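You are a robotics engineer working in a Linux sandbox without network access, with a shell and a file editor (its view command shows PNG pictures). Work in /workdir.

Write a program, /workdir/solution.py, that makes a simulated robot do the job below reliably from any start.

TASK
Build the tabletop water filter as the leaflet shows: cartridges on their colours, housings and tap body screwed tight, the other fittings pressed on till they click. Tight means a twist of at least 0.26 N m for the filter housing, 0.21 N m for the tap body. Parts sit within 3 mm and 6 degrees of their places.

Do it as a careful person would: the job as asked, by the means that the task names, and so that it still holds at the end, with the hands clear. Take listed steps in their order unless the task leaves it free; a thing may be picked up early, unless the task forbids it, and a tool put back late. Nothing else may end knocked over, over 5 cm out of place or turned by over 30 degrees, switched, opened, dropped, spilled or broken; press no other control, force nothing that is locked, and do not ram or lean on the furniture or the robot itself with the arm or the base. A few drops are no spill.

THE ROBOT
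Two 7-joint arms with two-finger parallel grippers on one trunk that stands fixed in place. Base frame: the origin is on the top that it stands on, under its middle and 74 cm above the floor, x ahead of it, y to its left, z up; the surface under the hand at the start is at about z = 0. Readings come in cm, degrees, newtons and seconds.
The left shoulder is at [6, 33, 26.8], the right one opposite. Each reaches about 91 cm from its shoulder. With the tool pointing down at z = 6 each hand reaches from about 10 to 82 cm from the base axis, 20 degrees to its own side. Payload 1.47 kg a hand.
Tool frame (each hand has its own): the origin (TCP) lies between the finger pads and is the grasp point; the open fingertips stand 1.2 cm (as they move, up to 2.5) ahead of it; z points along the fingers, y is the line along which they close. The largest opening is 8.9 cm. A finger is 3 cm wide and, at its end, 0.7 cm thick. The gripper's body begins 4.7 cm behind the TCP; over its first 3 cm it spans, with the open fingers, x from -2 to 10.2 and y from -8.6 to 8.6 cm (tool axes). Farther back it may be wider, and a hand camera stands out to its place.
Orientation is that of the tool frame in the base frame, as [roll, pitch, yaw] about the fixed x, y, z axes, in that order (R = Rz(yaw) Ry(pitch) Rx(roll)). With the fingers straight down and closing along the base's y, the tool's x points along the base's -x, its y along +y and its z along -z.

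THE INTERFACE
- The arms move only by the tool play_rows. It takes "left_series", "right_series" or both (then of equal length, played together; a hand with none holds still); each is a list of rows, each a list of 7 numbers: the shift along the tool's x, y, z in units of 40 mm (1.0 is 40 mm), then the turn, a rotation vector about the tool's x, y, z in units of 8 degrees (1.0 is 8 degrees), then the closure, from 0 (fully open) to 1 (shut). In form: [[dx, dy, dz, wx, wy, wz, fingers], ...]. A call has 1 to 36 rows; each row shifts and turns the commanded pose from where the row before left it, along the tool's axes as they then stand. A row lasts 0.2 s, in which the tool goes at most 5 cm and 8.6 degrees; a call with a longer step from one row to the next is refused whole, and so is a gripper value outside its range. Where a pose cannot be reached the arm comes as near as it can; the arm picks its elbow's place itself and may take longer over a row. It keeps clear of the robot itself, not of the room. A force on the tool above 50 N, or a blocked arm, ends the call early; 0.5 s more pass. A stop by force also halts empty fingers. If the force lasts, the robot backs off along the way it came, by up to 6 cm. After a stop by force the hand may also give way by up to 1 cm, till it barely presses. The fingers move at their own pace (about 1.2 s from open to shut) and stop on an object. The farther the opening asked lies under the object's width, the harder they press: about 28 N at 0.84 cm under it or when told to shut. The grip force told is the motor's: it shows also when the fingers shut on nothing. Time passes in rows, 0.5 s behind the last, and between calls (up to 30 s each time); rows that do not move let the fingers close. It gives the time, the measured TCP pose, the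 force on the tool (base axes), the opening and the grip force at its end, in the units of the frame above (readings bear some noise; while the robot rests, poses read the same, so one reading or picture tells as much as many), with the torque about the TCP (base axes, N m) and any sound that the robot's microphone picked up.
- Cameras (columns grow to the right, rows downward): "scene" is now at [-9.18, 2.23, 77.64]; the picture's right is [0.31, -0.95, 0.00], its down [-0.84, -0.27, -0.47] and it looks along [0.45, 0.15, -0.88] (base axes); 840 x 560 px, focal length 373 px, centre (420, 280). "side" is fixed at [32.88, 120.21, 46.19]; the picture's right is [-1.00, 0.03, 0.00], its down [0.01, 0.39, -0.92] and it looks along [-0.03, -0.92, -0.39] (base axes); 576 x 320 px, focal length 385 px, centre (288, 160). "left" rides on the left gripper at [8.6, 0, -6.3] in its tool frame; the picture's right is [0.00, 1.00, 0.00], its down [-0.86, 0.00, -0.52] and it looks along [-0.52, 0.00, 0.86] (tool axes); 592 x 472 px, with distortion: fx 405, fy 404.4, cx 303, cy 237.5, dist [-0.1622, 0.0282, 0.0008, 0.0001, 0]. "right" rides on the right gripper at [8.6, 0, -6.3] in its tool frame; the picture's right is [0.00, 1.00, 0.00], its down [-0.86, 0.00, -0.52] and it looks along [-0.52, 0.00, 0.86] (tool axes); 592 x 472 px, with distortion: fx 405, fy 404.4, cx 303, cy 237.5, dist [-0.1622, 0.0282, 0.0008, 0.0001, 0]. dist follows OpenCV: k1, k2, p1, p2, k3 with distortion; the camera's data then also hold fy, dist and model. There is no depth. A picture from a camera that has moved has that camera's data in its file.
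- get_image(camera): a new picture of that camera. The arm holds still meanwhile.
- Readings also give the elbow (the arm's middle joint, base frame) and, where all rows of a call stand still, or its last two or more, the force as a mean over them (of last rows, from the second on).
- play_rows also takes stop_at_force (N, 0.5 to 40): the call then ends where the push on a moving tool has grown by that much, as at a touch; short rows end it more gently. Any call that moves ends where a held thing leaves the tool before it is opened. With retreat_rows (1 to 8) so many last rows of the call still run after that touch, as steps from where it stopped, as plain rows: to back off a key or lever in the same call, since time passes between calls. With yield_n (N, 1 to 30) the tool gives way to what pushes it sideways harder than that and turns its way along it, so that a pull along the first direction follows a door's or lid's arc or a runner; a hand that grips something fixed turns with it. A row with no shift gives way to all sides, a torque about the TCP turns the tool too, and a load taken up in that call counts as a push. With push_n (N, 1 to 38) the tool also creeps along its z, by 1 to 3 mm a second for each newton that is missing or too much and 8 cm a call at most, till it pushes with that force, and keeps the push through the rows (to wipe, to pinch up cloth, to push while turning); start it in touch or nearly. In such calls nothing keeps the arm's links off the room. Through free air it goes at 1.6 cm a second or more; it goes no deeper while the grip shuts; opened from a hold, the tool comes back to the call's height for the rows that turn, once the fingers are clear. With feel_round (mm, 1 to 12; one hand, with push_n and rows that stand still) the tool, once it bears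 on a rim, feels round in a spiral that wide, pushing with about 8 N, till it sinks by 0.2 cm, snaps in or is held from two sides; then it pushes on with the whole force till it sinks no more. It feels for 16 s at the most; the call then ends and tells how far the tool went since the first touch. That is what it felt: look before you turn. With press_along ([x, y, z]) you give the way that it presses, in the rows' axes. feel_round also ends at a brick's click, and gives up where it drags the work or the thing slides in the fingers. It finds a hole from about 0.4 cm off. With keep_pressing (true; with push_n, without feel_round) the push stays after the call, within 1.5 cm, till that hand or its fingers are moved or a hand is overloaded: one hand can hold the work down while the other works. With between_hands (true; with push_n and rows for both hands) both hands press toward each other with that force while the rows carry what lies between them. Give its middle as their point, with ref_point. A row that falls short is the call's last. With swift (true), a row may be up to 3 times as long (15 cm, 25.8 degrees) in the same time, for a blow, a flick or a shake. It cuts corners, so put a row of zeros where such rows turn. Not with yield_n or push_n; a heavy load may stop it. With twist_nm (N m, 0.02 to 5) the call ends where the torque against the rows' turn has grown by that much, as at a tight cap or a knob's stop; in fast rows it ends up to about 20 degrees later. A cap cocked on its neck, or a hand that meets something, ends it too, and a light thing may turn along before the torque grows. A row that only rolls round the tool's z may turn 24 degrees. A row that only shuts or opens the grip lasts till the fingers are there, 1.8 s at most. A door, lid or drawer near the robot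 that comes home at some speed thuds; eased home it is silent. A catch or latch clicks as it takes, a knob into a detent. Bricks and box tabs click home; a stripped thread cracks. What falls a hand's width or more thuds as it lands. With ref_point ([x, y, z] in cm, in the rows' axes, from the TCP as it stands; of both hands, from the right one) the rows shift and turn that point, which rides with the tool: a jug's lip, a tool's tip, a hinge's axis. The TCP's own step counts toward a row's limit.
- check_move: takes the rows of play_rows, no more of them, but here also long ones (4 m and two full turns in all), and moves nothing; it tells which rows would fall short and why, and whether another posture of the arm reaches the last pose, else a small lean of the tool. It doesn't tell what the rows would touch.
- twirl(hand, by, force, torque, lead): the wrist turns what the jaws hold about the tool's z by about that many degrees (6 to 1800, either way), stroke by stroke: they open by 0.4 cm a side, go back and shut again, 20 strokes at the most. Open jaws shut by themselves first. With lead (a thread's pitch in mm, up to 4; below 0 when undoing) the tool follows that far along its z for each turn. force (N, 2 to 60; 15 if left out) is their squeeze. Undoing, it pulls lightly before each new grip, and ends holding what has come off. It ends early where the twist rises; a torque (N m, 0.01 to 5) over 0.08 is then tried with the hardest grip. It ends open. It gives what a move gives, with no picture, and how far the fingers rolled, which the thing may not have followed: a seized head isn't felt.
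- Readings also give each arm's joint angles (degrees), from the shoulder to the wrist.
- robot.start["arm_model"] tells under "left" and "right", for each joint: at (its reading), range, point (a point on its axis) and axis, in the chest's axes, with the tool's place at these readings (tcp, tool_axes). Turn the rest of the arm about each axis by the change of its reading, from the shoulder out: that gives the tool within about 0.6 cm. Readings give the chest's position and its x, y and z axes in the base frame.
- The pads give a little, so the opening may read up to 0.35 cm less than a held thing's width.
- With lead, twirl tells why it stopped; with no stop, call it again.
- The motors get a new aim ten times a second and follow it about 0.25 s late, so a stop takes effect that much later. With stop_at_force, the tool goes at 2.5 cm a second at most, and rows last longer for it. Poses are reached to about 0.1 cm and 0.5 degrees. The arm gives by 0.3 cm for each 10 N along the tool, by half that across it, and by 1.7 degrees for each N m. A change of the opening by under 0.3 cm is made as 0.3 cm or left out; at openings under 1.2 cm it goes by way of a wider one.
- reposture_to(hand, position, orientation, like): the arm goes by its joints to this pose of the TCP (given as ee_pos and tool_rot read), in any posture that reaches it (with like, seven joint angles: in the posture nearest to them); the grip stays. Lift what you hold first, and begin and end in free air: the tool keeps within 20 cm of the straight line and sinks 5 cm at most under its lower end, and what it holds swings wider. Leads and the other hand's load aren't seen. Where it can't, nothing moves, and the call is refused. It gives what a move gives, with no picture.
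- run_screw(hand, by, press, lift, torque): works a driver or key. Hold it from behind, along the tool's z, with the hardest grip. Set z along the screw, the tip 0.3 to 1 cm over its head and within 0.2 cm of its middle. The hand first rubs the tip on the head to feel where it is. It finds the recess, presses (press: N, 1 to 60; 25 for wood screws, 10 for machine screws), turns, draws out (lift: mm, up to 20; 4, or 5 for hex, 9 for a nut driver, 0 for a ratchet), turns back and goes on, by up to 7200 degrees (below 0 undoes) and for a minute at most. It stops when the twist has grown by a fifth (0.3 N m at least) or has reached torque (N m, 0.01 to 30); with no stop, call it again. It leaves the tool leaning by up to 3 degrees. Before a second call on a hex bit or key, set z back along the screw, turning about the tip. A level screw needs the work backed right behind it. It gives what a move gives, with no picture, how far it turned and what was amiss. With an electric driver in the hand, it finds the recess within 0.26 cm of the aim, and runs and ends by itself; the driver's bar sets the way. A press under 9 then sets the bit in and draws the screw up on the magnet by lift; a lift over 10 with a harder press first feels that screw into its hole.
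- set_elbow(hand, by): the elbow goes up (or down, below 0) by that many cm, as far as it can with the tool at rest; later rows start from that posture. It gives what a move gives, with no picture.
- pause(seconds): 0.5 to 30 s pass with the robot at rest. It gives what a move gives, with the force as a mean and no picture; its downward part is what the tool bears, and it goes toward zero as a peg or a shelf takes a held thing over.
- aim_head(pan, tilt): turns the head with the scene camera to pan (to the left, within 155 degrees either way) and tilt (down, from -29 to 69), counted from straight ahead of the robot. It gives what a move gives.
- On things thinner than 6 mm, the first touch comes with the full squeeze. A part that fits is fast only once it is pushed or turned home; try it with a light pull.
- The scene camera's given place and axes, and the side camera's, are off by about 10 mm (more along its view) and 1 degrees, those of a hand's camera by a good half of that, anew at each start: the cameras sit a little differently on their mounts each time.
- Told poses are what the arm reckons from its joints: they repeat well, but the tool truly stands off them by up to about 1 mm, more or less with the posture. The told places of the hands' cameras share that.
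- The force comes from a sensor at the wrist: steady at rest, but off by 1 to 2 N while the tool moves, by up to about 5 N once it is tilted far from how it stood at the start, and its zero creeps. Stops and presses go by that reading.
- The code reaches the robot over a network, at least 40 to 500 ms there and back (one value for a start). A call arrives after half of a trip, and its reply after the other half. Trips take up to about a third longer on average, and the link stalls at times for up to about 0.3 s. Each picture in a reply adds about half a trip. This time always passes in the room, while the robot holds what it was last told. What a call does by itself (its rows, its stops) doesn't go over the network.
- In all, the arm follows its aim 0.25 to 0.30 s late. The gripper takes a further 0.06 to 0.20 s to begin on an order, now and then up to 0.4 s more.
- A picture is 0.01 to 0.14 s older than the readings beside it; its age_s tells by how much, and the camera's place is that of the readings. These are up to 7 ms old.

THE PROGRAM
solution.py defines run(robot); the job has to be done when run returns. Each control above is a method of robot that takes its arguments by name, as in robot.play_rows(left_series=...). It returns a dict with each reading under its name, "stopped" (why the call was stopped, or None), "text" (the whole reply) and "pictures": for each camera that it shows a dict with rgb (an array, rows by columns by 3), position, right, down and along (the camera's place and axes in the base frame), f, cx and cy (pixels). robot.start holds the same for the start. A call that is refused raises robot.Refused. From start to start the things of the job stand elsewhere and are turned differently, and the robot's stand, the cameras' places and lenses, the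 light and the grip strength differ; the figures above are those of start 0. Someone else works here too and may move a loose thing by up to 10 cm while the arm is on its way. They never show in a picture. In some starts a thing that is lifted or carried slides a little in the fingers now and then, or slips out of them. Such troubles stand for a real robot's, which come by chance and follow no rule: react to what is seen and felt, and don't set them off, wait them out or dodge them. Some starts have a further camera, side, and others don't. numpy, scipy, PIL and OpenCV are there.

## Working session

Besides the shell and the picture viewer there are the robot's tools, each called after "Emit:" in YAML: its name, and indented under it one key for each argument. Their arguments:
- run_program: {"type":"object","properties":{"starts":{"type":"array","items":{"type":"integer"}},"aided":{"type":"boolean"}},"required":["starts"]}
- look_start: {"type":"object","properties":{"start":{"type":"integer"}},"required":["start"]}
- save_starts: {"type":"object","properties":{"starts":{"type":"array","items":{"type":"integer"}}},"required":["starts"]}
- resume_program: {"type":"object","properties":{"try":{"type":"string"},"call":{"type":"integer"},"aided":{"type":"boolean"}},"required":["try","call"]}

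Start 0 reads:
t: 0.0
left_ee_pos: [42.63, 49.17, 29.8]
left_tool_rot: [180.0, 0.0, -180.0]
left_contact_force: [0.0, 0.0, 0.0]
left_torque: [0.0, 0.0, 0.0]
left_opening: 8.89
left_gripper_force: 0.1
left_joint angles: [-34.3, -15.5, 9.3, 121.2, 2.5, 74.0, 154.0]
left_elbow: [4.11, 30.68, 56.41]
right_ee_pos: [38.74, 5.85, 32.04]
right_tool_rot: [-180.0, 0.0, 179.9]
right_contact_force: [0.0, 0.0, 0.0]
right_torque: [0.0, 0.0, 0.0]
right_opening: 8.89
right_gripper_force: 0.1
right_joint angles: [42.7, 5.7, 7.7, 95.1, -0.7, 79.3, -129.5]
right_elbow: [11.48, -27.0, 55.4]
chest position: [-0.02, 0.0, 26.8]
chest axes: [[1.0, 0.0004, 0.0], [-0.0004, 1.0, 0.0], [0.0, 0.0, 1.0]]
head pan, tilt: [18.1, 61.7]
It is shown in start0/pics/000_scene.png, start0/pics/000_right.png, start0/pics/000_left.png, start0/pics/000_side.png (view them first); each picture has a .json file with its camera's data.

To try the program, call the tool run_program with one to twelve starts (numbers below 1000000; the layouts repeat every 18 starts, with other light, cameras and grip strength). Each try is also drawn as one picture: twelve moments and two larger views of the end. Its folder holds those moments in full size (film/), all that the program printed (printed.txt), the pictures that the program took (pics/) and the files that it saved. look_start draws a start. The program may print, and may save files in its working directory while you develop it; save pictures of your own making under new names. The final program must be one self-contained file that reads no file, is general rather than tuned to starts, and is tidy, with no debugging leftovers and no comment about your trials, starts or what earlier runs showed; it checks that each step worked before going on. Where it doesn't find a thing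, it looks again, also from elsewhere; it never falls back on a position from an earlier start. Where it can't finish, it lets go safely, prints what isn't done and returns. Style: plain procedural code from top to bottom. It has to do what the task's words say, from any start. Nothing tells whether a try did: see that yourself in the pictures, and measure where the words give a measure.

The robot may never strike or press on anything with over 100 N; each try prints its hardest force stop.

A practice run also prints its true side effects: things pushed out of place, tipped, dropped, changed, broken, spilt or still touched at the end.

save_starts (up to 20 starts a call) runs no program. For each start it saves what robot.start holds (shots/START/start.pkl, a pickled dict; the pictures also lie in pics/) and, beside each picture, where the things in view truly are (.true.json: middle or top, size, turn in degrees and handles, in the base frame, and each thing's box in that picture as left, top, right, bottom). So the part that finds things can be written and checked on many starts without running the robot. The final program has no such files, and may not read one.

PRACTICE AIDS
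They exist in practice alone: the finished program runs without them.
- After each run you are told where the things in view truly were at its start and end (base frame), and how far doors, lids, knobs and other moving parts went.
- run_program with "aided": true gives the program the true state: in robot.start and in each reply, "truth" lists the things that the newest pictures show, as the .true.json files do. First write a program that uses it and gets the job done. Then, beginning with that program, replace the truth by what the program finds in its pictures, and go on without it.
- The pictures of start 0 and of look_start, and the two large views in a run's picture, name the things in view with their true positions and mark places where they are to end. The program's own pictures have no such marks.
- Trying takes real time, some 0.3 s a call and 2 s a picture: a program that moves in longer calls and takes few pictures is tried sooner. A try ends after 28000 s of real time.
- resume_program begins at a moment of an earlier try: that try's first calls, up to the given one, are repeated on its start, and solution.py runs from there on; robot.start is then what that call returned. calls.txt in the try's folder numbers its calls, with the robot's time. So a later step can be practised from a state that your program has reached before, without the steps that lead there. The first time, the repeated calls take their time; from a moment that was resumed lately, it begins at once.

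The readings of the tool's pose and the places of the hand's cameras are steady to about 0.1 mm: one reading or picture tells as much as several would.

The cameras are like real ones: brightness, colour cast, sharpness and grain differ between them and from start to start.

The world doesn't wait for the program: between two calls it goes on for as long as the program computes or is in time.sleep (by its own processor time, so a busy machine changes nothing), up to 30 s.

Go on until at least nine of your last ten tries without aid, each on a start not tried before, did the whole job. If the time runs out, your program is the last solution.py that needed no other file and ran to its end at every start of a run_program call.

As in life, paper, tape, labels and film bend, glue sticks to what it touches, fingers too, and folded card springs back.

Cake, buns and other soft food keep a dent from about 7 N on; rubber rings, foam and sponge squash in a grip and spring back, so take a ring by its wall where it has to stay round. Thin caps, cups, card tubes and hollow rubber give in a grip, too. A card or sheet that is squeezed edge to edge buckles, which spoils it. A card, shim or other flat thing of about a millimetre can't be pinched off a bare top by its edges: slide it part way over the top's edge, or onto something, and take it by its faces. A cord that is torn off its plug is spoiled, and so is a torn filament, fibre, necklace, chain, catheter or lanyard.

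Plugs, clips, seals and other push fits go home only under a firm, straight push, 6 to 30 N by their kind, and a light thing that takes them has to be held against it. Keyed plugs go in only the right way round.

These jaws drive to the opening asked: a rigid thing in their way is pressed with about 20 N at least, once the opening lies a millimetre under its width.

```bash
cd /workdir && ls -laR . | head -60 && cat start0/pics/*.json
```

```text
.:
total 16
drwxr-xr-x  4 agent agent 4096 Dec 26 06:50 .
drwxr-xr-x 22 root  root  4096 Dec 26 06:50 ..
drwxr-xr-x  2 agent agent 4096 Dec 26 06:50 pics
drwxr-xr-x  3 agent agent 4096 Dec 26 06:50 start0

./pics:
total 8
drwxr-xr-x 2 agent agent 4096 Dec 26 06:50 .
drwxr-xr-x 4 agent agent 4096 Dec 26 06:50 ..

./start0:
total 12
drwxr-xr-x 3 agent agent 4096 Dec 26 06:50 .
drwxr-xr-x 4 agent agent 4096 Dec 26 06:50 ..
drwxr-xr-x 2 agent agent 4096 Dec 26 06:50 pics

./start0/pics:
total 1648
drwxr-xr-x 2 agent agent   4096 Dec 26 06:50 .
drwxr-xr-x 3 agent agent   4096 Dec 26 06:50 ..
-rw-r--r-- 1 agent agent    271 Jan  1  1970 000_left.json
-rw-r--r-- 1 agent agent 326043 Jan  1  1970 000_left.png
-rw-r--r-- 1 agent agent    266 Jan  1  1970 000_right.json
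-rw-r--r-- 1 agent agent 430476 Jan  1  1970 000_right.png
-rw-r--r-- 1 agent agent    194 Jan  1  1970 000_scene.json
-rw-r--r-- 1 agent agent 588586 Jan  1  1970 000_scene.png
-rw-r--r-- 1 agent agent    196 Jan  1  1970 000_side.json
-rw-r--r-- 1 agent agent 308678 Jan  1  1970 000_side.png
{"position": [33.95, 49.11, 36.02], "right": [-0.0008, 1.0, 0.0017], "down": [0.8561, -0.0002, 0.5168], "along": [0.5168, 0.0018, -0.8561], "f": 405.0, "cx": 303.0, "cy": 237.5, "fy": 404.4, "dist": [-0.1622, 0.0282, 0.0008, 0.0001, 0], "model": "radial", "age_s": 0.043}{"position": [29.93, 5.88, 38.38], "right": [0.001, 1.0, 0.0017], "down": [0.8566, -0.0017, 0.516], "along": [0.516, 0.0009, -0.8566], "f": 405.0, "cx": 303.0, "cy": 237.5, "fy": 404.4, "dist": [-0.1622, 0.0282, 0.0008, 0.0001, 0], "model": "radial", "age_s": 0.013}{"position": [-9.18, 2.23, 77.64], "right": [0.3113, -0.9503, 0.0], "down": [-0.8367, -0.2741, -0.4742], "along": [0.4507, 0.1476, -0.8804], "f": 373.1, "cx": 420.0, "cy": 280.0, "age_s": 0.019}{"position": [32.88, 120.21, 46.19], "right": [-0.9995, 0.0313, 0.0], "down": [0.0122, 0.3909, -0.9204], "along": [-0.0288, -0.9199, -0.3911], "f": 384.9, "cx": 288.0, "cy": 160.0, "age_s": 0.076}
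```

View /workdir/start0/pics/000_scene.png

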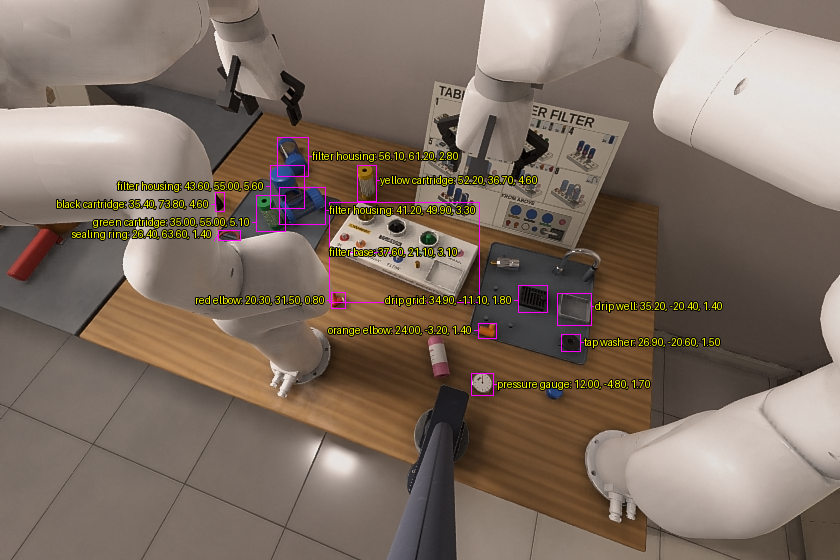

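View /workdir/start0/pics/000_right.png

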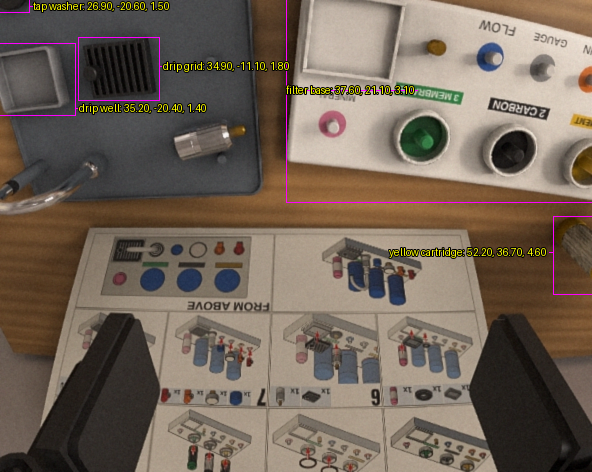

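View /workdir/start0/pics/000_left.png

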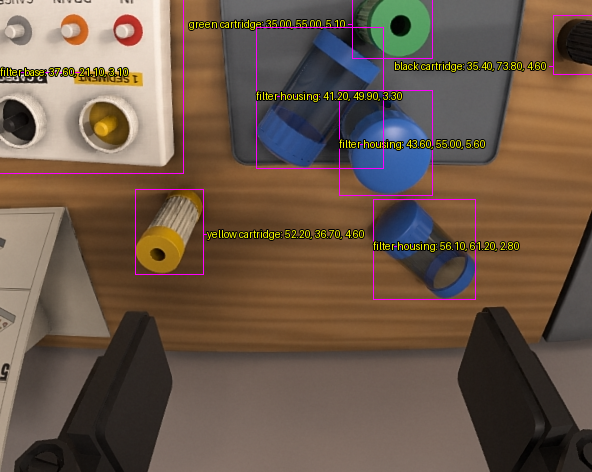

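View /workdir/start0/pics/000_side.png

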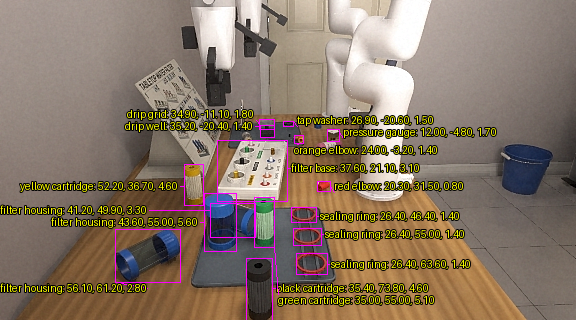

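Emit:
save_starts:
  starts: [0,1,2,3,4,5,6,7,8,9,10,11,12,13,14,15,16,17]

```text
shots/0: start.pkl, pics/000_scene.true.json, pics/000_right.true.json, pics/000_left.true.json, pics/000_side.true.json
shots/1: start.pkl, pics/000_scene.true.json, pics/000_right.true.json, pics/000_left.true.json, pics/000_side.true.json
shots/2: start.pkl, pics/000_scene.true.json, pics/000_right.true.json, pics/000_left.true.json, pics/000_side.true.json
shots/3: start.pkl, pics/000_scene.true.json, pics/000_right.true.json, pics/000_left.true.json, pics/000_side.true.json
shots/4: start.pkl, pics/000_scene.true.json, pics/000_right.true.json, pics/000_left.true.json, pics/000_side.true.json
shots/5: start.pkl, pics/000_scene.true.json, pics/000_right.true.json, pics/000_left.true.json, pics/000_side.true.json
shots/6: start.pkl, pics/000_scene.true.json, pics/000_right.true.json, pics/000_left.true.json, pics/000_side.true.json
shots/7: start.pkl, pics/000_scene.true.json, pics/000_right.true.json, pics/000_left.true.json, pics/000_side.true.json
shots/8: start.pkl, pics/000_scene.true.json, pics/000_right.true.json, pics/000_left.true.json, pics/000_side.true.json
shots/9: start.pkl, pics/000_scene.true.json, pics/000_right.true.json, pics/000_left.true.json, pics/000_side.true.json
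shots/10: start.pkl, pics/000_scene.true.json, pics/000_right.true.json, pics/000_left.true.json, pics/000_side.true.json
shots/11: start.pkl, pics/000_scene.true.json, pics/000_right.true.json, pics/000_left.true.json, pics/000_side.true.json
shots/12: start.pkl, pics/000_scene.true.json, pics/000_right.true.json, pics/000_left.true.json, pics/000_side.true.json
shots/13: start.pkl, pics/000_scene.true.json, pics/000_right.true.json, pics/000_left.true.json, pics/000_side.true.json
shots/14: start.pkl, pics/000_scene.true.json, pics/000_right.true.json, pics/000_left.true.json, pics/000_side.true.json
shots/15: start.pkl, pics/000_scene.true.json, pics/000_right.true.json, pics/000_left.true.json, pics/000_side.true.json
shots/16: start.pkl, pics/000_scene.true.json, pics/000_right.true.json, pics/000_left.true.json, pics/000_side.true.json
shots/17: start.pkl, pics/000_scene.true.json, pics/000_right.true.json, pics/000_left.true.json, pics/000_side.true.json
```

```bash
cd /workdir && ls -R shots | head -40; nproc; free -g; python3 -c "import cv2, scipy, numpy, sys; print(cv2.__version__, scipy.__version__, numpy.__version__, sys.version)"; pip list 2>/dev/null
```

```text
shots:
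0
1
10
11
12
13
14
15
16
17
2
3
4
5
6
7
8
9

shots/0:
pics
start.pkl

shots/0/pics:
000_left.json
000_left.png
000_left.true.json
000_right.json
000_right.png
000_right.true.json
000_scene.json
000_scene.png
000_scene.true.json
000_side.json
000_side.png
000_side.true.json

shots/1:
pics
2
               total        used        free      shared  buff/cache   available
Mem:               3           0           3           0           0           3
Swap:              0           0           0
4.12.0 1.16.1 2.3.5 3.13.15 (main, Aug  5 2026, 12:25:43) [GCC 15.3.0]
```

```bash
cd /workdir && cat shots/0/pics/000_scene.true.json; echo; cat shots/0/pics/000_side.true.json; echo; python3 -c "
import pickle
d=pickle.load(open('shots/0/start.pkl','rb'))
for k,v in d.items():
    if k=='pictures':
        for c,p in v.items(): print(c,{a:(b if a!='rgb' else b.shape) for a,b in p.items()})
    else: print(k,repr(v))
"; python3 -c "import pkgutil; print([m.name for m in pkgutil.iter_modules() if not m.name.startswith('_')])"; which gcc cc g++
```

```text
{"time_s": 0.0, "things": [{"name": "filter base", "centre": [37.6, 21.1, 3.1], "size": [33.0, 15.0, 6.1], "yaw": -96.0, "tilt": 0, "foot_top_z": [0.0, 6.1], "box": [329, 202, 479, 302]}, {"name": "sealing ring", "centre": [26.4, 63.6, 1.4], "size": [5.6, 5.6, 0.4], "yaw": -90.0, "tilt": 0, "foot_top_z": [1.2, 1.7], "box": [218, 230, 240, 240]}, {"name": "yellow cartridge", "centre": [52.2, 36.7, 4.6], "size": [3.8, 3.6, 9.2], "yaw": 145.0, "tilt": 0, "foot_top_z": [0.0, 9.2], "box": [357, 165, 376, 201]}, {"name": "sealing ring", "centre": [26.4, 55.0, 1.4], "size": [5.6, 5.6, 0.4], "yaw": -90.0, "tilt": 0, "foot_top_z": [1.2, 1.7]}, {"name": "black cartridge", "centre": [35.4, 73.8, 4.6], "size": [3.8, 3.6, 9.2], "yaw": 71.0, "tilt":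 0, "foot_top_z": [0.0, 9.2], "box": [215, 192, 224, 211]}, {"name": "sealing ring", "centre": [26.4, 46.4, 1.4], "size": [5.6, 5.6, 0.4], "yaw": -90.0, "tilt": 0, "foot_top_z": [1.2, 1.7]}, {"name": "green cartridge", "centre": [35.0, 55.0, 5.1], "size": [3.8, 3.6, 9.2], "yaw": -90.0, "tilt": 0, "foot_top_z": [0.5, 9.7], "box": [256, 195, 285, 231]}, {"name": "tap washer", "centre": [26.9, -20.6, 1.5], "size": [3.8, 3.8, 0.6], "yaw": -88.0, "tilt": 0, "foot_top_z": [1.2, 1.8], "box": [561, 334, 580, 351]}, {"name": "drip well", "centre": [35.2, -20.4, 1.4], "size": [6.6, 5.6, 1.8], "yaw": -88.0, "tilt": 0, "foot_top_z": [0.5, 2.3], "box": [557, 293, 591, 325]}, {"name": "drip grid", "centre": [34.9, -11.1, 1.8], "size": [5.8, 4.8, 2.6], "yaw": -88.0, "tilt": 0, "foot_top_z": [0.5, 3.1], "box": [518, 285, 547, 312]}, {"name": "filter housing", "centre": [56.1, 61.2, 2.8], "size": [5.6, 5.6, 10.2], "yaw": -133.0, "tilt": 90, "foot_top_z": [0.0, 5.6], "box": [277, 137, 308, 176]}, {"name": "filter housing", "centre": [43.6, 55.0, 5.6], "size": [5.6, 5.6, 10.2], "yaw": -90.0, "tilt": 0, "foot_top_z": [0.5, 10.7], "box": [270, 165, 304, 208]}, {"name": "filter housing", "centre": [41.2, 49.9, 3.3], "size": [5.6, 5.6, 10.2], "yaw": 56.0, "tilt": 90, "foot_top_z": [0.4, 6.2], "box": [279, 187, 325, 224]}, {"name": "red elbow", "centre": [20.3, 31.5, 0.8], "size": [1.8, 2.8, 3.4], "yaw": -48.0, "tilt": 90, "foot_top_z": [-0.2, 1.9], "box": [331, 292, 345, 308]}, {"name": "orange elbow", "centre": [24.0, -3.2, 1.4], "size": [1.8, 2.8, 3.4], "yaw": 9.0, "tilt": 89, "foot_top_z": [0.2, 2.5], "box": [478, 323, 496, 338]}, {"name": "pressure gauge", "centre": [12.0, -4.8, 1.7], "size": [4.0, 4.0, 3.4], "yaw": 151.0, "tilt": 0, "foot_top_z": [0.0, 3.4], "box": [471, 373, 493, 395]}]}
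{"time_s": 0.0, "things": [{"name": "filter base", "centre": [37.6, 21.1, 3.1], "size": [33.0, 15.0, 6.1], "yaw": -96.0, "tilt": 0, "foot_top_z": [0.0, 6.1], "box": [217, 140, 287, 201]}, {"name": "sealing ring", "centre": [26.4, 63.6, 1.4], "size": [5.6, 5.6, 0.4], "yaw": -90.0, "tilt": 0, "foot_top_z": [1.2, 1.7], "box": [296, 253, 327, 274]}, {"name": "yellow cartridge", "centre": [52.2, 36.7, 4.6], "size": [3.8, 3.6, 9.2], "yaw": 145.0, "tilt": 0, "foot_top_z": [0.0, 9.2], "box": [184, 164, 203, 205]}, {"name": "sealing ring", "centre": [26.4, 55.0, 1.4], "size": [5.6, 5.6, 0.4], "yaw": -90.0, "tilt": 0, "foot_top_z": [1.2, 1.7], "box": [293, 228, 321, 245]}, {"name": "black cartridge", "centre": [35.4, 73.8, 4.6], "size": [3.8, 3.6, 9.2], "yaw": 71.0, "tilt": 0, "foot_top_z": [0.0, 9.2], "box": [246, 258, 272, 320]}, {"name": "sealing ring", "centre": [26.4, 46.4, 1.4], "size": [5.6, 5.6, 0.4], "yaw": -90.0, "tilt": 0, "foot_top_z": [1.2, 1.7], "box": [291, 207, 316, 222]}, {"name": "green cartridge", "centre": [35.0, 55.0, 5.1], "size": [3.8, 3.6, 9.2], "yaw": -90.0, "tilt": 0, "foot_top_z": [0.5, 9.7], "box": [254, 197, 274, 247]}, {"name": "tap washer", "centre": [26.9, -20.6, 1.5], "size": [3.8, 3.8, 0.6], "yaw": -88.0, "tilt": 0, "foot_top_z": [1.2, 1.8], "box": [283, 121, 293, 126]}, {"name": "drip well", "centre": [35.2, -20.4, 1.4], "size": [6.6, 5.6, 1.8], "yaw": -88.0, "tilt": 0, "foot_top_z": [0.5, 2.3], "box": [259, 119, 274, 129]}, {"name": "drip grid", "centre": [34.9, -11.1, 1.8], "size": [5.8, 4.8, 2.6], "yaw": -88.0, "tilt": 0, "foot_top_z": [0.5, 3.1], "box": [260, 125, 274, 137]}, {"name": "filter housing", "centre": [56.1, 61.2, 2.8], "size": [5.6, 5.6, 10.2], "yaw": -133.0, "tilt": 90, "foot_top_z": [0.0, 5.6], "box": [115, 229, 180, 282]}, {"name":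 "filter housing", "centre": [43.6, 55.0, 5.6], "size": [5.6, 5.6, 10.2], "yaw": -90.0, "tilt": 0, "foot_top_z": [0.5, 10.7], "box": [204, 193, 236, 251]}, {"name": "filter housing", "centre": [41.2, 49.9, 3.3], "size": [5.6, 5.6, 10.2], "yaw": 56.0, "tilt": 90, "foot_top_z": [0.4, 6.2], "box": [210, 203, 255, 237]}, {"name": "red elbow", "centre": [20.3, 31.5, 0.8], "size": [1.8, 2.8, 3.4], "yaw": -48.0, "tilt": 90, "foot_top_z": [-0.2, 1.9], "box": [317, 181, 330, 191]}, {"name": "orange elbow", "centre": [24.0, -3.2, 1.4], "size": [1.8, 2.8, 3.4], "yaw": 9.0, "tilt": 89, "foot_top_z": [0.2, 2.5], "box": [294, 135, 303, 143]}, {"name": "pressure gauge", "centre": [12.0, -4.8, 1.7], "size": [4.0, 4.0, 3.4], "yaw": 151.0, "tilt": 0, "foot_top_z": [0.0, 3.4], "box": [327, 129, 339, 141]}]}
stopped None
text 't: 0.0\nleft_ee_pos: [42.63, 49.17, 29.8]\nleft_tool_rot: [180.0, 0.0, -180.0]\nleft_contact_force: [0.0, 0.0, 0.0]\nleft_torque: [0.0, 0.0, 0.0]\nleft_opening: 8.89\nleft_gripper_force: 0.1\nleft_joint angles: [-34.3, -15.5, 9.3, 121.2, 2.5, 74.0, 154.0]\nleft_elbow: [4.11, 30.68, 56.41]\nright_ee_pos: [38.74, 5.85, 32.04]\nright_tool_rot: [-180.0, 0.0, 179.9]\nright_contact_force: [0.0, 0.0, 0.0]\nright_torque: [0.0, 0.0, 0.0]\nright_opening: 8.89\nright_gripper_force: 0.1\nright_joint angles: [42.7, 5.7, 7.7, 95.1, -0.7, 79.3, -129.5]\nright_elbow: [11.48, -27.0, 55.4]\nchest position: [-0.02, 0.0, 26.8]\nchest axes: [[1.0, 0.0004, 0.0], [-0.0004, 1.0, 0.0], [0.0, 0.0, 1.0]]\nhead pan, tilt: [18.1, 61.7]'
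t 0.0
left_ee_pos [42.63, 49.17, 29.8]
left_tool_rot [180.0, 0.0, -180.0]
left_contact_force [0.0, 0.0, 0.0]
left_torque [0.0, 0.0, 0.0]
left_opening 8.89
left_gripper_force 0.1
left_joint angles [-34.3, -15.5, 9.3, 121.2, 2.5, 74.0, 154.0]
left_elbow [4.11, 30.68, 56.41]
right_ee_pos [38.74, 5.85, 32.04]
right_tool_rot [-180.0, 0.0, 179.9]
right_contact_force [0.0, 0.0, 0.0]
right_torque [0.0, 0.0, 0.0]
right_opening 8.89
right_gripper_force 0.1
right_joint angles [42.7, 5.7, 7.7, 95.1, -0.7, 79.3, -129.5]
right_elbow [11.48, -27.0, 55.4]
chest position [-0.02, 0.0, 26.8]
chest axes [[1.0, 0.0004, 0.0], [-0.0004, 1.0, 0.0], [0.0, 0.0, 1.0]]
head pan, tilt [18.1, 61.7]
scene {'position': array([-9.18,  2.23, 77.64]), 'right': array([ 0.3113, -0.9503,  0.    ]), 'down': array([-0.8367, -0.2741, -0.4742]), 'along': array([ 0.4507,  0.1476, -0.8804]), 'f': 373.1, 'cx': 420.0, 'cy': 280.0, 'age_s': 0.019, 'rgb': (560, 840, 3)}
right {'position': array([29.93,  5.88, 38.38]), 'right': array([0.001 , 1.    , 0.0017]), 'down': array([ 0.8566, -0.0017,  0.516 ]), 'along': array([ 0.516 ,  0.0009, -0.8566]), 'f': 405.0, 'cx': 303.0, 'cy': 237.5, 'fy': 404.4, 'dist': array([-1.622e-01,  2.820e-02,  8.000e-04,  1.000e-04,  0.000e+00]), 'model': 'radial', 'age_s': 0.013, 'rgb': (472, 592, 3)}
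left {'position': array([33.95, 49.11, 36.02]), 'right': array([-8.0e-04,  1.0e+00,  1.7e-03]), 'down': array([ 8.561e-01, -2.000e-04,  5.168e-01]), 'along': array([ 0.5168,  0.0018, -0.8561]), 'f': 405.0, 'cx': 303.0, 'cy': 237.5, 'fy': 404.4, 'dist': array([-1.622e-01,  2.820e-02,  8.000e-04,  1.000e-04,  0.000e+00]), 'model': 'radial', 'age_s': 0.043, 'rgb': (472, 592, 3)}
side {'position': array([ 32.88, 120.21,  46.19]), 'right': array([-0.9995,  0.0313,  0.    ]), 'down': array([ 0.0122,  0.3909, -0.9204]), 'along': array([-0.0288, -0.9199, -0.3911]), 'f': 384.9, 'cx': 288.0, 'cy': 160.0, 'age_s': 0.076, 'rgb': (320, 576, 3)}
arm_model {'left': {'at': [-34.29, -15.5, 9.26, 121.22, 2.55, 74.04, 153.96], 'range': [[-175.0, 175.0], [-116.0, 118.0], [-175.0, 175.0], [-3.0, 181.0], [-175.0, 175.0], [-95.0, 178.0], [-175.0, 175.0]], 'point': [[6.0, 33.0, 0.0], [6.0, 33.0, 0.0], [-0.47, 28.59, 28.24], [4.13, 30.7, 29.62], [35.78, 45.8, 27.69], [35.78, 45.8, 27.69], [42.62, 49.14, 17.99]], 'axis': [[0.0, 0.0, -1.0], [-0.5634, 0.8262, 0.0], [0.2208, 0.1506, -0.9636], [-0.4279, 0.9028, 0.043], [-0.864, -0.4225, 0.274], [-0.4393, 0.8984, 0.0002], [-0.0008, -0.0006, 1.0]], 'slides': [False, False, False, False, False, False, False], 'tcp': [42.63, 49.15, 3.01], 'tool_axes': [[-1.0, -0.0003, -0.0008], [-0.0003, 1.0, 0.0006], [0.0008, 0.0006, -1.0]]}, 'right': {'at': [42.66, 5.66, 7.66, 95.07, -0.73, 79.31, -129.51], 'range': [[-175.0, 175.0], [-116.0, 118.0], [-175.0, 175.0], [-3.0, 181.0], [-175.0, 175.0], [-95.0, 178.0], [-175.0, 175.0]], 'point': [[6.0, -33.0, 0.0], [6.0, -33.0, 0.0], [8.13, -31.04, 29.16], [11.46, -27.02, 28.65], [33.9, -0.04, 29.92], [33.9, -0.04, 29.92], [38.74, 5.83, 20.22]], 'axis': [[0.0, 0.0, 1.0], [-0.6776, 0.7354, 0.0], [0.0726, 0.0669, 0.9951], [-0.7691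, 0.639, 0.0131], [0.6261, 0.7574, -0.1853], [-0.7706, 0.6373, 0.0006], [-0.0004, 0.0005, -1.0]], 'slides': [False, False, False, False, False, False, False], 'tcp': [38.73, 5.83, 5.24], 'tool_axes': [[-1.0, 0.0014, 0.0004], [0.0014, 1.0, 0.0005], [-0.0004, 0.0005, -1.0]]}}
['cv2', 'robot_link', 'abc', 'antigravity', 'argparse', 'ast', 'asyncio', 'base64', 'bdb', 'bisect', 'bz2', 'cProfile', 'calendar', 'cmd', 'code', 'codecs', 'codeop', 'collections', 'colorsys', 'compileall', 'concurrent', 'configparser', 'contextlib', 'contextvars', 'copy', 'copyreg', 'csv', 'ctypes', 'curses', 'dataclasses', 'datetime', 'dbm', 'decimal', 'difflib', 'dis', 'doctest', 'email', 'encodings', 'ensurepip', 'enum', 'filecmp', 'fileinput', 'fnmatch', 'fractions', 'ftplib', 'functools', 'genericpath', 'getopt', 'getpass', 'gettext', 'glob', 'graphlib', 'gzip', 'hashlib', 'heapq', 'hmac', 'html', 'http', 'idlelib', 'imaplib', 'importlib', 'inspect', 'io', 'ipaddress', 'json', 'keyword', 'linecache', 'locale', 'logging', 'lzma', 'mailbox', 'mimetypes', 'modulefinder', 'multiprocessing', 'netrc', 'ntpath', 'nturl2path', 'numbers', 'opcode', 'operator', 'optparse', 'os', 'pathlib', 'pdb', 'pickle', 'pickletools', 'pkgutil', 'platform', 'plistlib', 'poplib', 'posixpath', 'pprint', 'profile', 'pstats', 'pty', 'py_compile', 'pyclbr', 'pydoc', 'pydoc_data', 'queue', 'quopri', 'random', 're', 'reprlib', 'rlcompleter', 'runpy', 'sched', 'secrets', 'selectors', 'shelve', 'shlex', 'shutil', 'signal', 'site', 'smtplib', 'socket', 'socketserver', 'sqlite3', 'sre_compile', 'sre_constants', 'sre_parse', 'ssl', 'stat', 'statistics', 'string', 'stringprep', 'struct', 'subprocess', 'symtable', 'sysconfig', 'tabnanny', 'tarfile', 'tempfile', 'test', 'textwrap', 'this', 'threading', 'timeit', 'tkinter', 'token',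 'tokenize', 'tomllib', 'trace', 'traceback', 'tracemalloc', 'tty', 'turtle', 'turtledemo', 'types', 'typing', 'unittest', 'urllib', 'uuid', 'venv', 'warnings', 'wave', 'weakref', 'webbrowser', 'wsgiref', 'xml', 'xmlrpc', 'zipapp', 'zipfile', 'zipimport', 'zoneinfo', 'array', 'binascii', 'cmath', 'fcntl', 'grp', 'math', 'mmap', 'pyexpat', 'readline', 'resource', 'select', 'syslog', 'termios', 'unicodedata', 'xxlimited', 'xxlimited_35', 'xxsubtype', 'zlib', 'OpenGL', 'PIL', 'absl', 'etils', 'fsspec', 'glfw', 'importlib_resources', 'mujoco', 'numpy', 'scipy', 'typing_extensions', 'zipp']which: no gcc in (/usr/local/sbin:/usr/local/bin:/usr/sbin:/usr/bin:/sbin:/bin)
which: no cc in (/usr/local/sbin:/usr/local/bin:/usr/sbin:/usr/bin:/sbin:/bin)
which: no g++ in (/usr/local/sbin:/usr/local/bin:/usr/sbin:/usr/bin:/sbin:/bin)
```

View /workdir/shots/0/pics/000_scene.png

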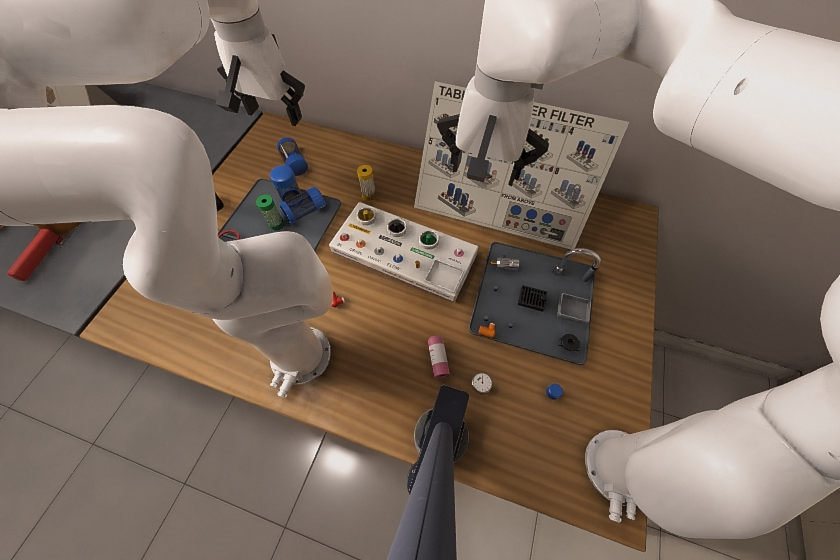

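```bash
cd /workdir && mkdir -p v && cat > mont.py <<'E'
import sys, cv2, numpy as np
def mont(files,out,cols=2,scale=1.0,labels=True):
    ims=[cv2.imread(f) if isinstance(f,str) else f for f in files]
    ims=[cv2.resize(i,None,fx=scale,fy=scale,interpolation=cv2.INTER_AREA if scale<1 else cv2.INTER_CUBIC) for i in ims]
    h=max(i.shape[0] for i in ims); w=max(i.shape[1] for i in ims)
    rows=(len(ims)+cols-1)//cols
    M=np.zeros((rows*h,cols*w,3),np.uint8)
    for k,i in enumerate(ims):
        r,c=divmod(k,cols); M[r*h:r*h+i.shape[0],c*w:c*w+i.shape[1]]=i
        if labels and isinstance(files[k],str): cv2.putText(M,files[k][-32:],(c*w+3,r*h+12),0,0.4,(0,255,255),1)
    cv2.imwrite(out,M)
if __name__=='__main__':
    mont(sys.argv[4:],sys.argv[1],int(sys.argv[2]),float(sys.argv[3]))
E
python3 mont.py v/a.png 2 1 shots/{1,2,3,4,5,6}/pics/000_scene.png
python3 mont.py v/b.png 2 1 shots/{7,8,9,10,11,12}/pics/000_scene.png
python3 mont.py v/c.png 2 1 shots/{13,14,15,16,17}/pics/000_scene.png
python3 - <<'E'
import json,glob
for s in range(18):
    seen={}
    for f in glob.glob(f'/workdir/shots/{s}/pics/*.true.json'):
        for t in json.load(open(f))['things']:
            seen[(t['name'],tuple(t['centre']))]=t
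    print('---',s,len(seen))
    if s<4:
      for k,t in sorted(seen.items()): print('  ',t['name'],t['centre'],t['size'],t['yaw'],t['tilt'],t['foot_top_z'],[x for x in t if x not in('name','centre','size','yaw','tilt','foot_top_z','box')])
E
```

```text
--- 0 16
   black cartridge [35.4, 73.8, 4.6] [3.8, 3.6, 9.2] 71.0 0 [0.0, 9.2] []
   drip grid [34.9, -11.1, 1.8] [5.8, 4.8, 2.6] -88.0 0 [0.5, 3.1] []
   drip well [35.2, -20.4, 1.4] [6.6, 5.6, 1.8] -88.0 0 [0.5, 2.3] []
   filter base [37.6, 21.1, 3.1] [33.0, 15.0, 6.1] -96.0 0 [0.0, 6.1] []
   filter housing [41.2, 49.9, 3.3] [5.6, 5.6, 10.2] 56.0 90 [0.4, 6.2] []
   filter housing [43.6, 55.0, 5.6] [5.6, 5.6, 10.2] -90.0 0 [0.5, 10.7] []
   filter housing [56.1, 61.2, 2.8] [5.6, 5.6, 10.2] -133.0 90 [0.0, 5.6] []
   green cartridge [35.0, 55.0, 5.1] [3.8, 3.6, 9.2] -90.0 0 [0.5, 9.7] []
   orange elbow [24.0, -3.2, 1.4] [1.8, 2.8, 3.4] 9.0 89 [0.2, 2.5] []
   pressure gauge [12.0, -4.8, 1.7] [4.0, 4.0, 3.4] 151.0 0 [0.0, 3.4] []
   red elbow [20.3, 31.5, 0.8] [1.8, 2.8, 3.4] -48.0 90 [-0.2, 1.9] []
   sealing ring [26.4, 46.4, 1.4] [5.6, 5.6, 0.4] -90.0 0 [1.2, 1.7] []
   sealing ring [26.4, 55.0, 1.4] [5.6, 5.6, 0.4] -90.0 0 [1.2, 1.7] []
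   sealing ring [26.4, 63.6, 1.4] [5.6, 5.6, 0.4] -90.0 0 [1.2, 1.7] []
   tap washer [26.9, -20.6, 1.5] [3.8, 3.8, 0.6] -88.0 0 [1.2, 1.8] []
   yellow cartridge [52.2, 36.7, 4.6] [3.8, 3.6, 9.2] 145.0 0 [0.0, 9.2] []
--- 1 16
   black cartridge [50.9, 4.5, 4.6] [3.8, 3.6, 9.2] 15.0 0 [0.0, 9.2] []
   drip grid [35.0, -41.8, 1.8] [5.8, 4.8, 2.6] -90.0 0 [0.5, 3.1] []
   drip well [11.7, -52.8, 0.9] [6.6, 5.6, 1.8] 134.0 0 [0.0, 1.8] []
   filter base [29.3, -8.2, 3.1] [33.0, 15.0, 6.1] 106.0 0 [0.0, 6.1] []
   filter housing [43.6, 16.4, 5.6] [5.6, 5.6, 10.2] -90.0 0 [0.5, 10.7] []
   filter housing [43.6, 25.0, 5.6] [5.6, 5.6, 10.2] -90.0 0 [0.5, 10.7] []
   filter housing [49.9, 40.0, 2.8] [5.6, 5.6, 10.2] 125.0 90 [0.0, 5.6] []
   green cartridge [37.3, 20.2, 5.1] [3.8, 3.6, 9.2] -3.0 0 [0.5, 9.7] []
   orange elbow [45.3, -23.5, 0.8] [1.8, 2.8, 3.4] 160.0 90 [-0.2, 1.9] []
   pressure gauge [38.0, -32.8, 2.2] [4.0, 4.0, 3.4] -18.0 0 [0.5, 3.9] []
   red elbow [12.5, -20.3, 0.8] [1.8, 2.8, 3.4] -57.0 90 [-0.2, 1.9] []
   sealing ring [26.4, 16.4, 1.4] [5.6, 5.6, 0.4] -90.0 0 [1.2, 1.7] []
   sealing ring [26.4, 25.0, 1.4] [5.6, 5.6, 0.4] -90.0 0 [1.2, 1.7] []
   sealing ring [26.4, 33.6, 1.4] [5.6, 5.6, 0.4] -90.0 0 [1.2, 1.7] []
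   tap washer [26.7, -51.1, 1.5] [3.8, 3.8, 0.6] -90.0 0 [1.2, 1.8] []
   yellow cartridge [13.1, 6.8, 4.6] [3.8, 3.6, 9.2] -21.0 0 [0.0, 9.2] []
--- 2 16
   black cartridge [29.0, 52.9, 4.6] [3.8, 3.6, 9.2] 61.0 0 [0.0, 9.2] []
   drip grid [35.5, -35.5, 1.8] [5.8, 4.8, 2.6] -88.0 0 [0.5, 3.1] []
   drip well [35.9, -44.8, 1.4] [6.6, 5.6, 1.8] -88.0 0 [0.5, 2.3] []
   filter base [32.4, 3.3, 3.1] [33.0, 15.0, 6.1] -90.0 0 [0.0, 6.1] []
   filter housing [44.9, 26.3, 5.6] [5.6, 5.6, 10.2] -90.0 0 [0.5, 10.7] []
   filter housing [45.0, 34.9, 5.6] [5.6, 5.6, 10.2] -90.0 0 [0.5, 10.7] []
   filter housing [54.4, 21.2, 2.8] [5.6, 5.6, 10.2] -2.0 90 [0.0, 5.6] []
   green cartridge [38.0, 38.2, 5.1] [3.8, 3.6, 9.2] -24.0 0 [0.5, 9.7] []
   orange elbow [31.9, -22.4, 1.2] [1.8, 2.8, 3.4] 98.0 90 [-0.3, 2.7] []
   pressure gauge [47.4, -16.7, 1.7] [4.0, 4.0, 3.4] 164.0 0 [0.0, 3.4] []
   red elbow [16.2, -5.6, 0.8] [1.8, 2.8, 3.4] 69.0 90 [-0.2, 1.9] []
   sealing ring [27.7, 26.4, 1.4] [5.6, 5.6, 0.4] -90.0 0 [1.2, 1.7] []
   sealing ring [27.8, 35.0, 1.4] [5.6, 5.6, 0.4] -90.0 0 [1.2, 1.7] []
   sealing ring [27.8, 43.6, 1.4] [5.6, 5.6, 0.4] -90.0 0 [1.2, 1.7] []
   tap washer [27.6, -45.1, 1.5] [3.8, 3.8, 0.6] -88.0 0 [1.2, 1.8] []
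   yellow cartridge [46.8, 44.3, 5.1] [3.8, 3.6, 9.2] 176.0 0 [0.5, 9.7] []
--- 3 16
   black cartridge [6.2, -13.3, 4.6] [3.8, 3.6, 9.2] -144.0 0 [0.0, 9.2] []
   drip grid [36.1, -52.7, 1.8] [5.8, 4.8, 2.6] -89.0 0 [0.5, 3.1] []
   drip well [36.3, -62.0, 1.4] [6.6, 5.6, 1.8] -89.0 0 [0.5, 2.3] []
   filter base [32.9, -20.3, 3.1] [33.0, 15.0, 6.1] -92.0 0 [0.0, 6.1] []
   filter housing [42.6, 5.3, 5.6] [5.6, 5.6, 10.2] -90.0 0 [0.5, 10.7] []
   filter housing [42.7, 13.9, 5.6] [5.6, 5.6, 10.2] -90.0 0 [0.5, 10.7] []
   filter housing [55.4, 6.4, 2.8] [5.6, 5.6, 10.2] 27.0 90 [0.0, 5.6] []
   green cartridge [32.8, 12.5, 5.1] [3.8, 3.6, 9.2] -123.0 0 [0.5, 9.7] []
   orange elbow [44.6, -32.7, 0.8] [1.8, 2.8, 3.4] -154.0 90 [-0.2, 1.9] []
   pressure gauge [16.8, -26.5, 1.7] [4.0, 4.0, 3.4] -135.0 0 [0.0, 3.4] []
   red elbow [40.0, -42.4, 1.4] [1.8, 2.8, 3.4] 109.0 90 [0.3, 2.4] []
   sealing ring [25.4, 5.3, 1.4] [5.6, 5.6, 0.4] -90.0 0 [1.2, 1.7] []
   sealing ring [25.5, 13.9, 1.4] [5.6, 5.6, 0.4] -90.0 0 [1.2, 1.7] []
   sealing ring [25.5, 22.5, 1.4] [5.6, 5.6, 0.4] -90.0 0 [1.2, 1.7] []
   tap washer [28.0, -62.1, 1.5] [3.8, 3.8, 0.6] -89.0 0 [1.2, 1.8] []
   yellow cartridge [28.0, 36.7, 4.6] [3.8, 3.6, 9.2] -66.0 0 [0.0, 9.2] []
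--- 4 16
--- 5 16
--- 6 16
--- 7 16
--- 8 16
--- 9 16
--- 10 16
--- 11 16
--- 12 16
--- 13 16
--- 14 16
--- 15 16
--- 16 16
--- 17 16
```

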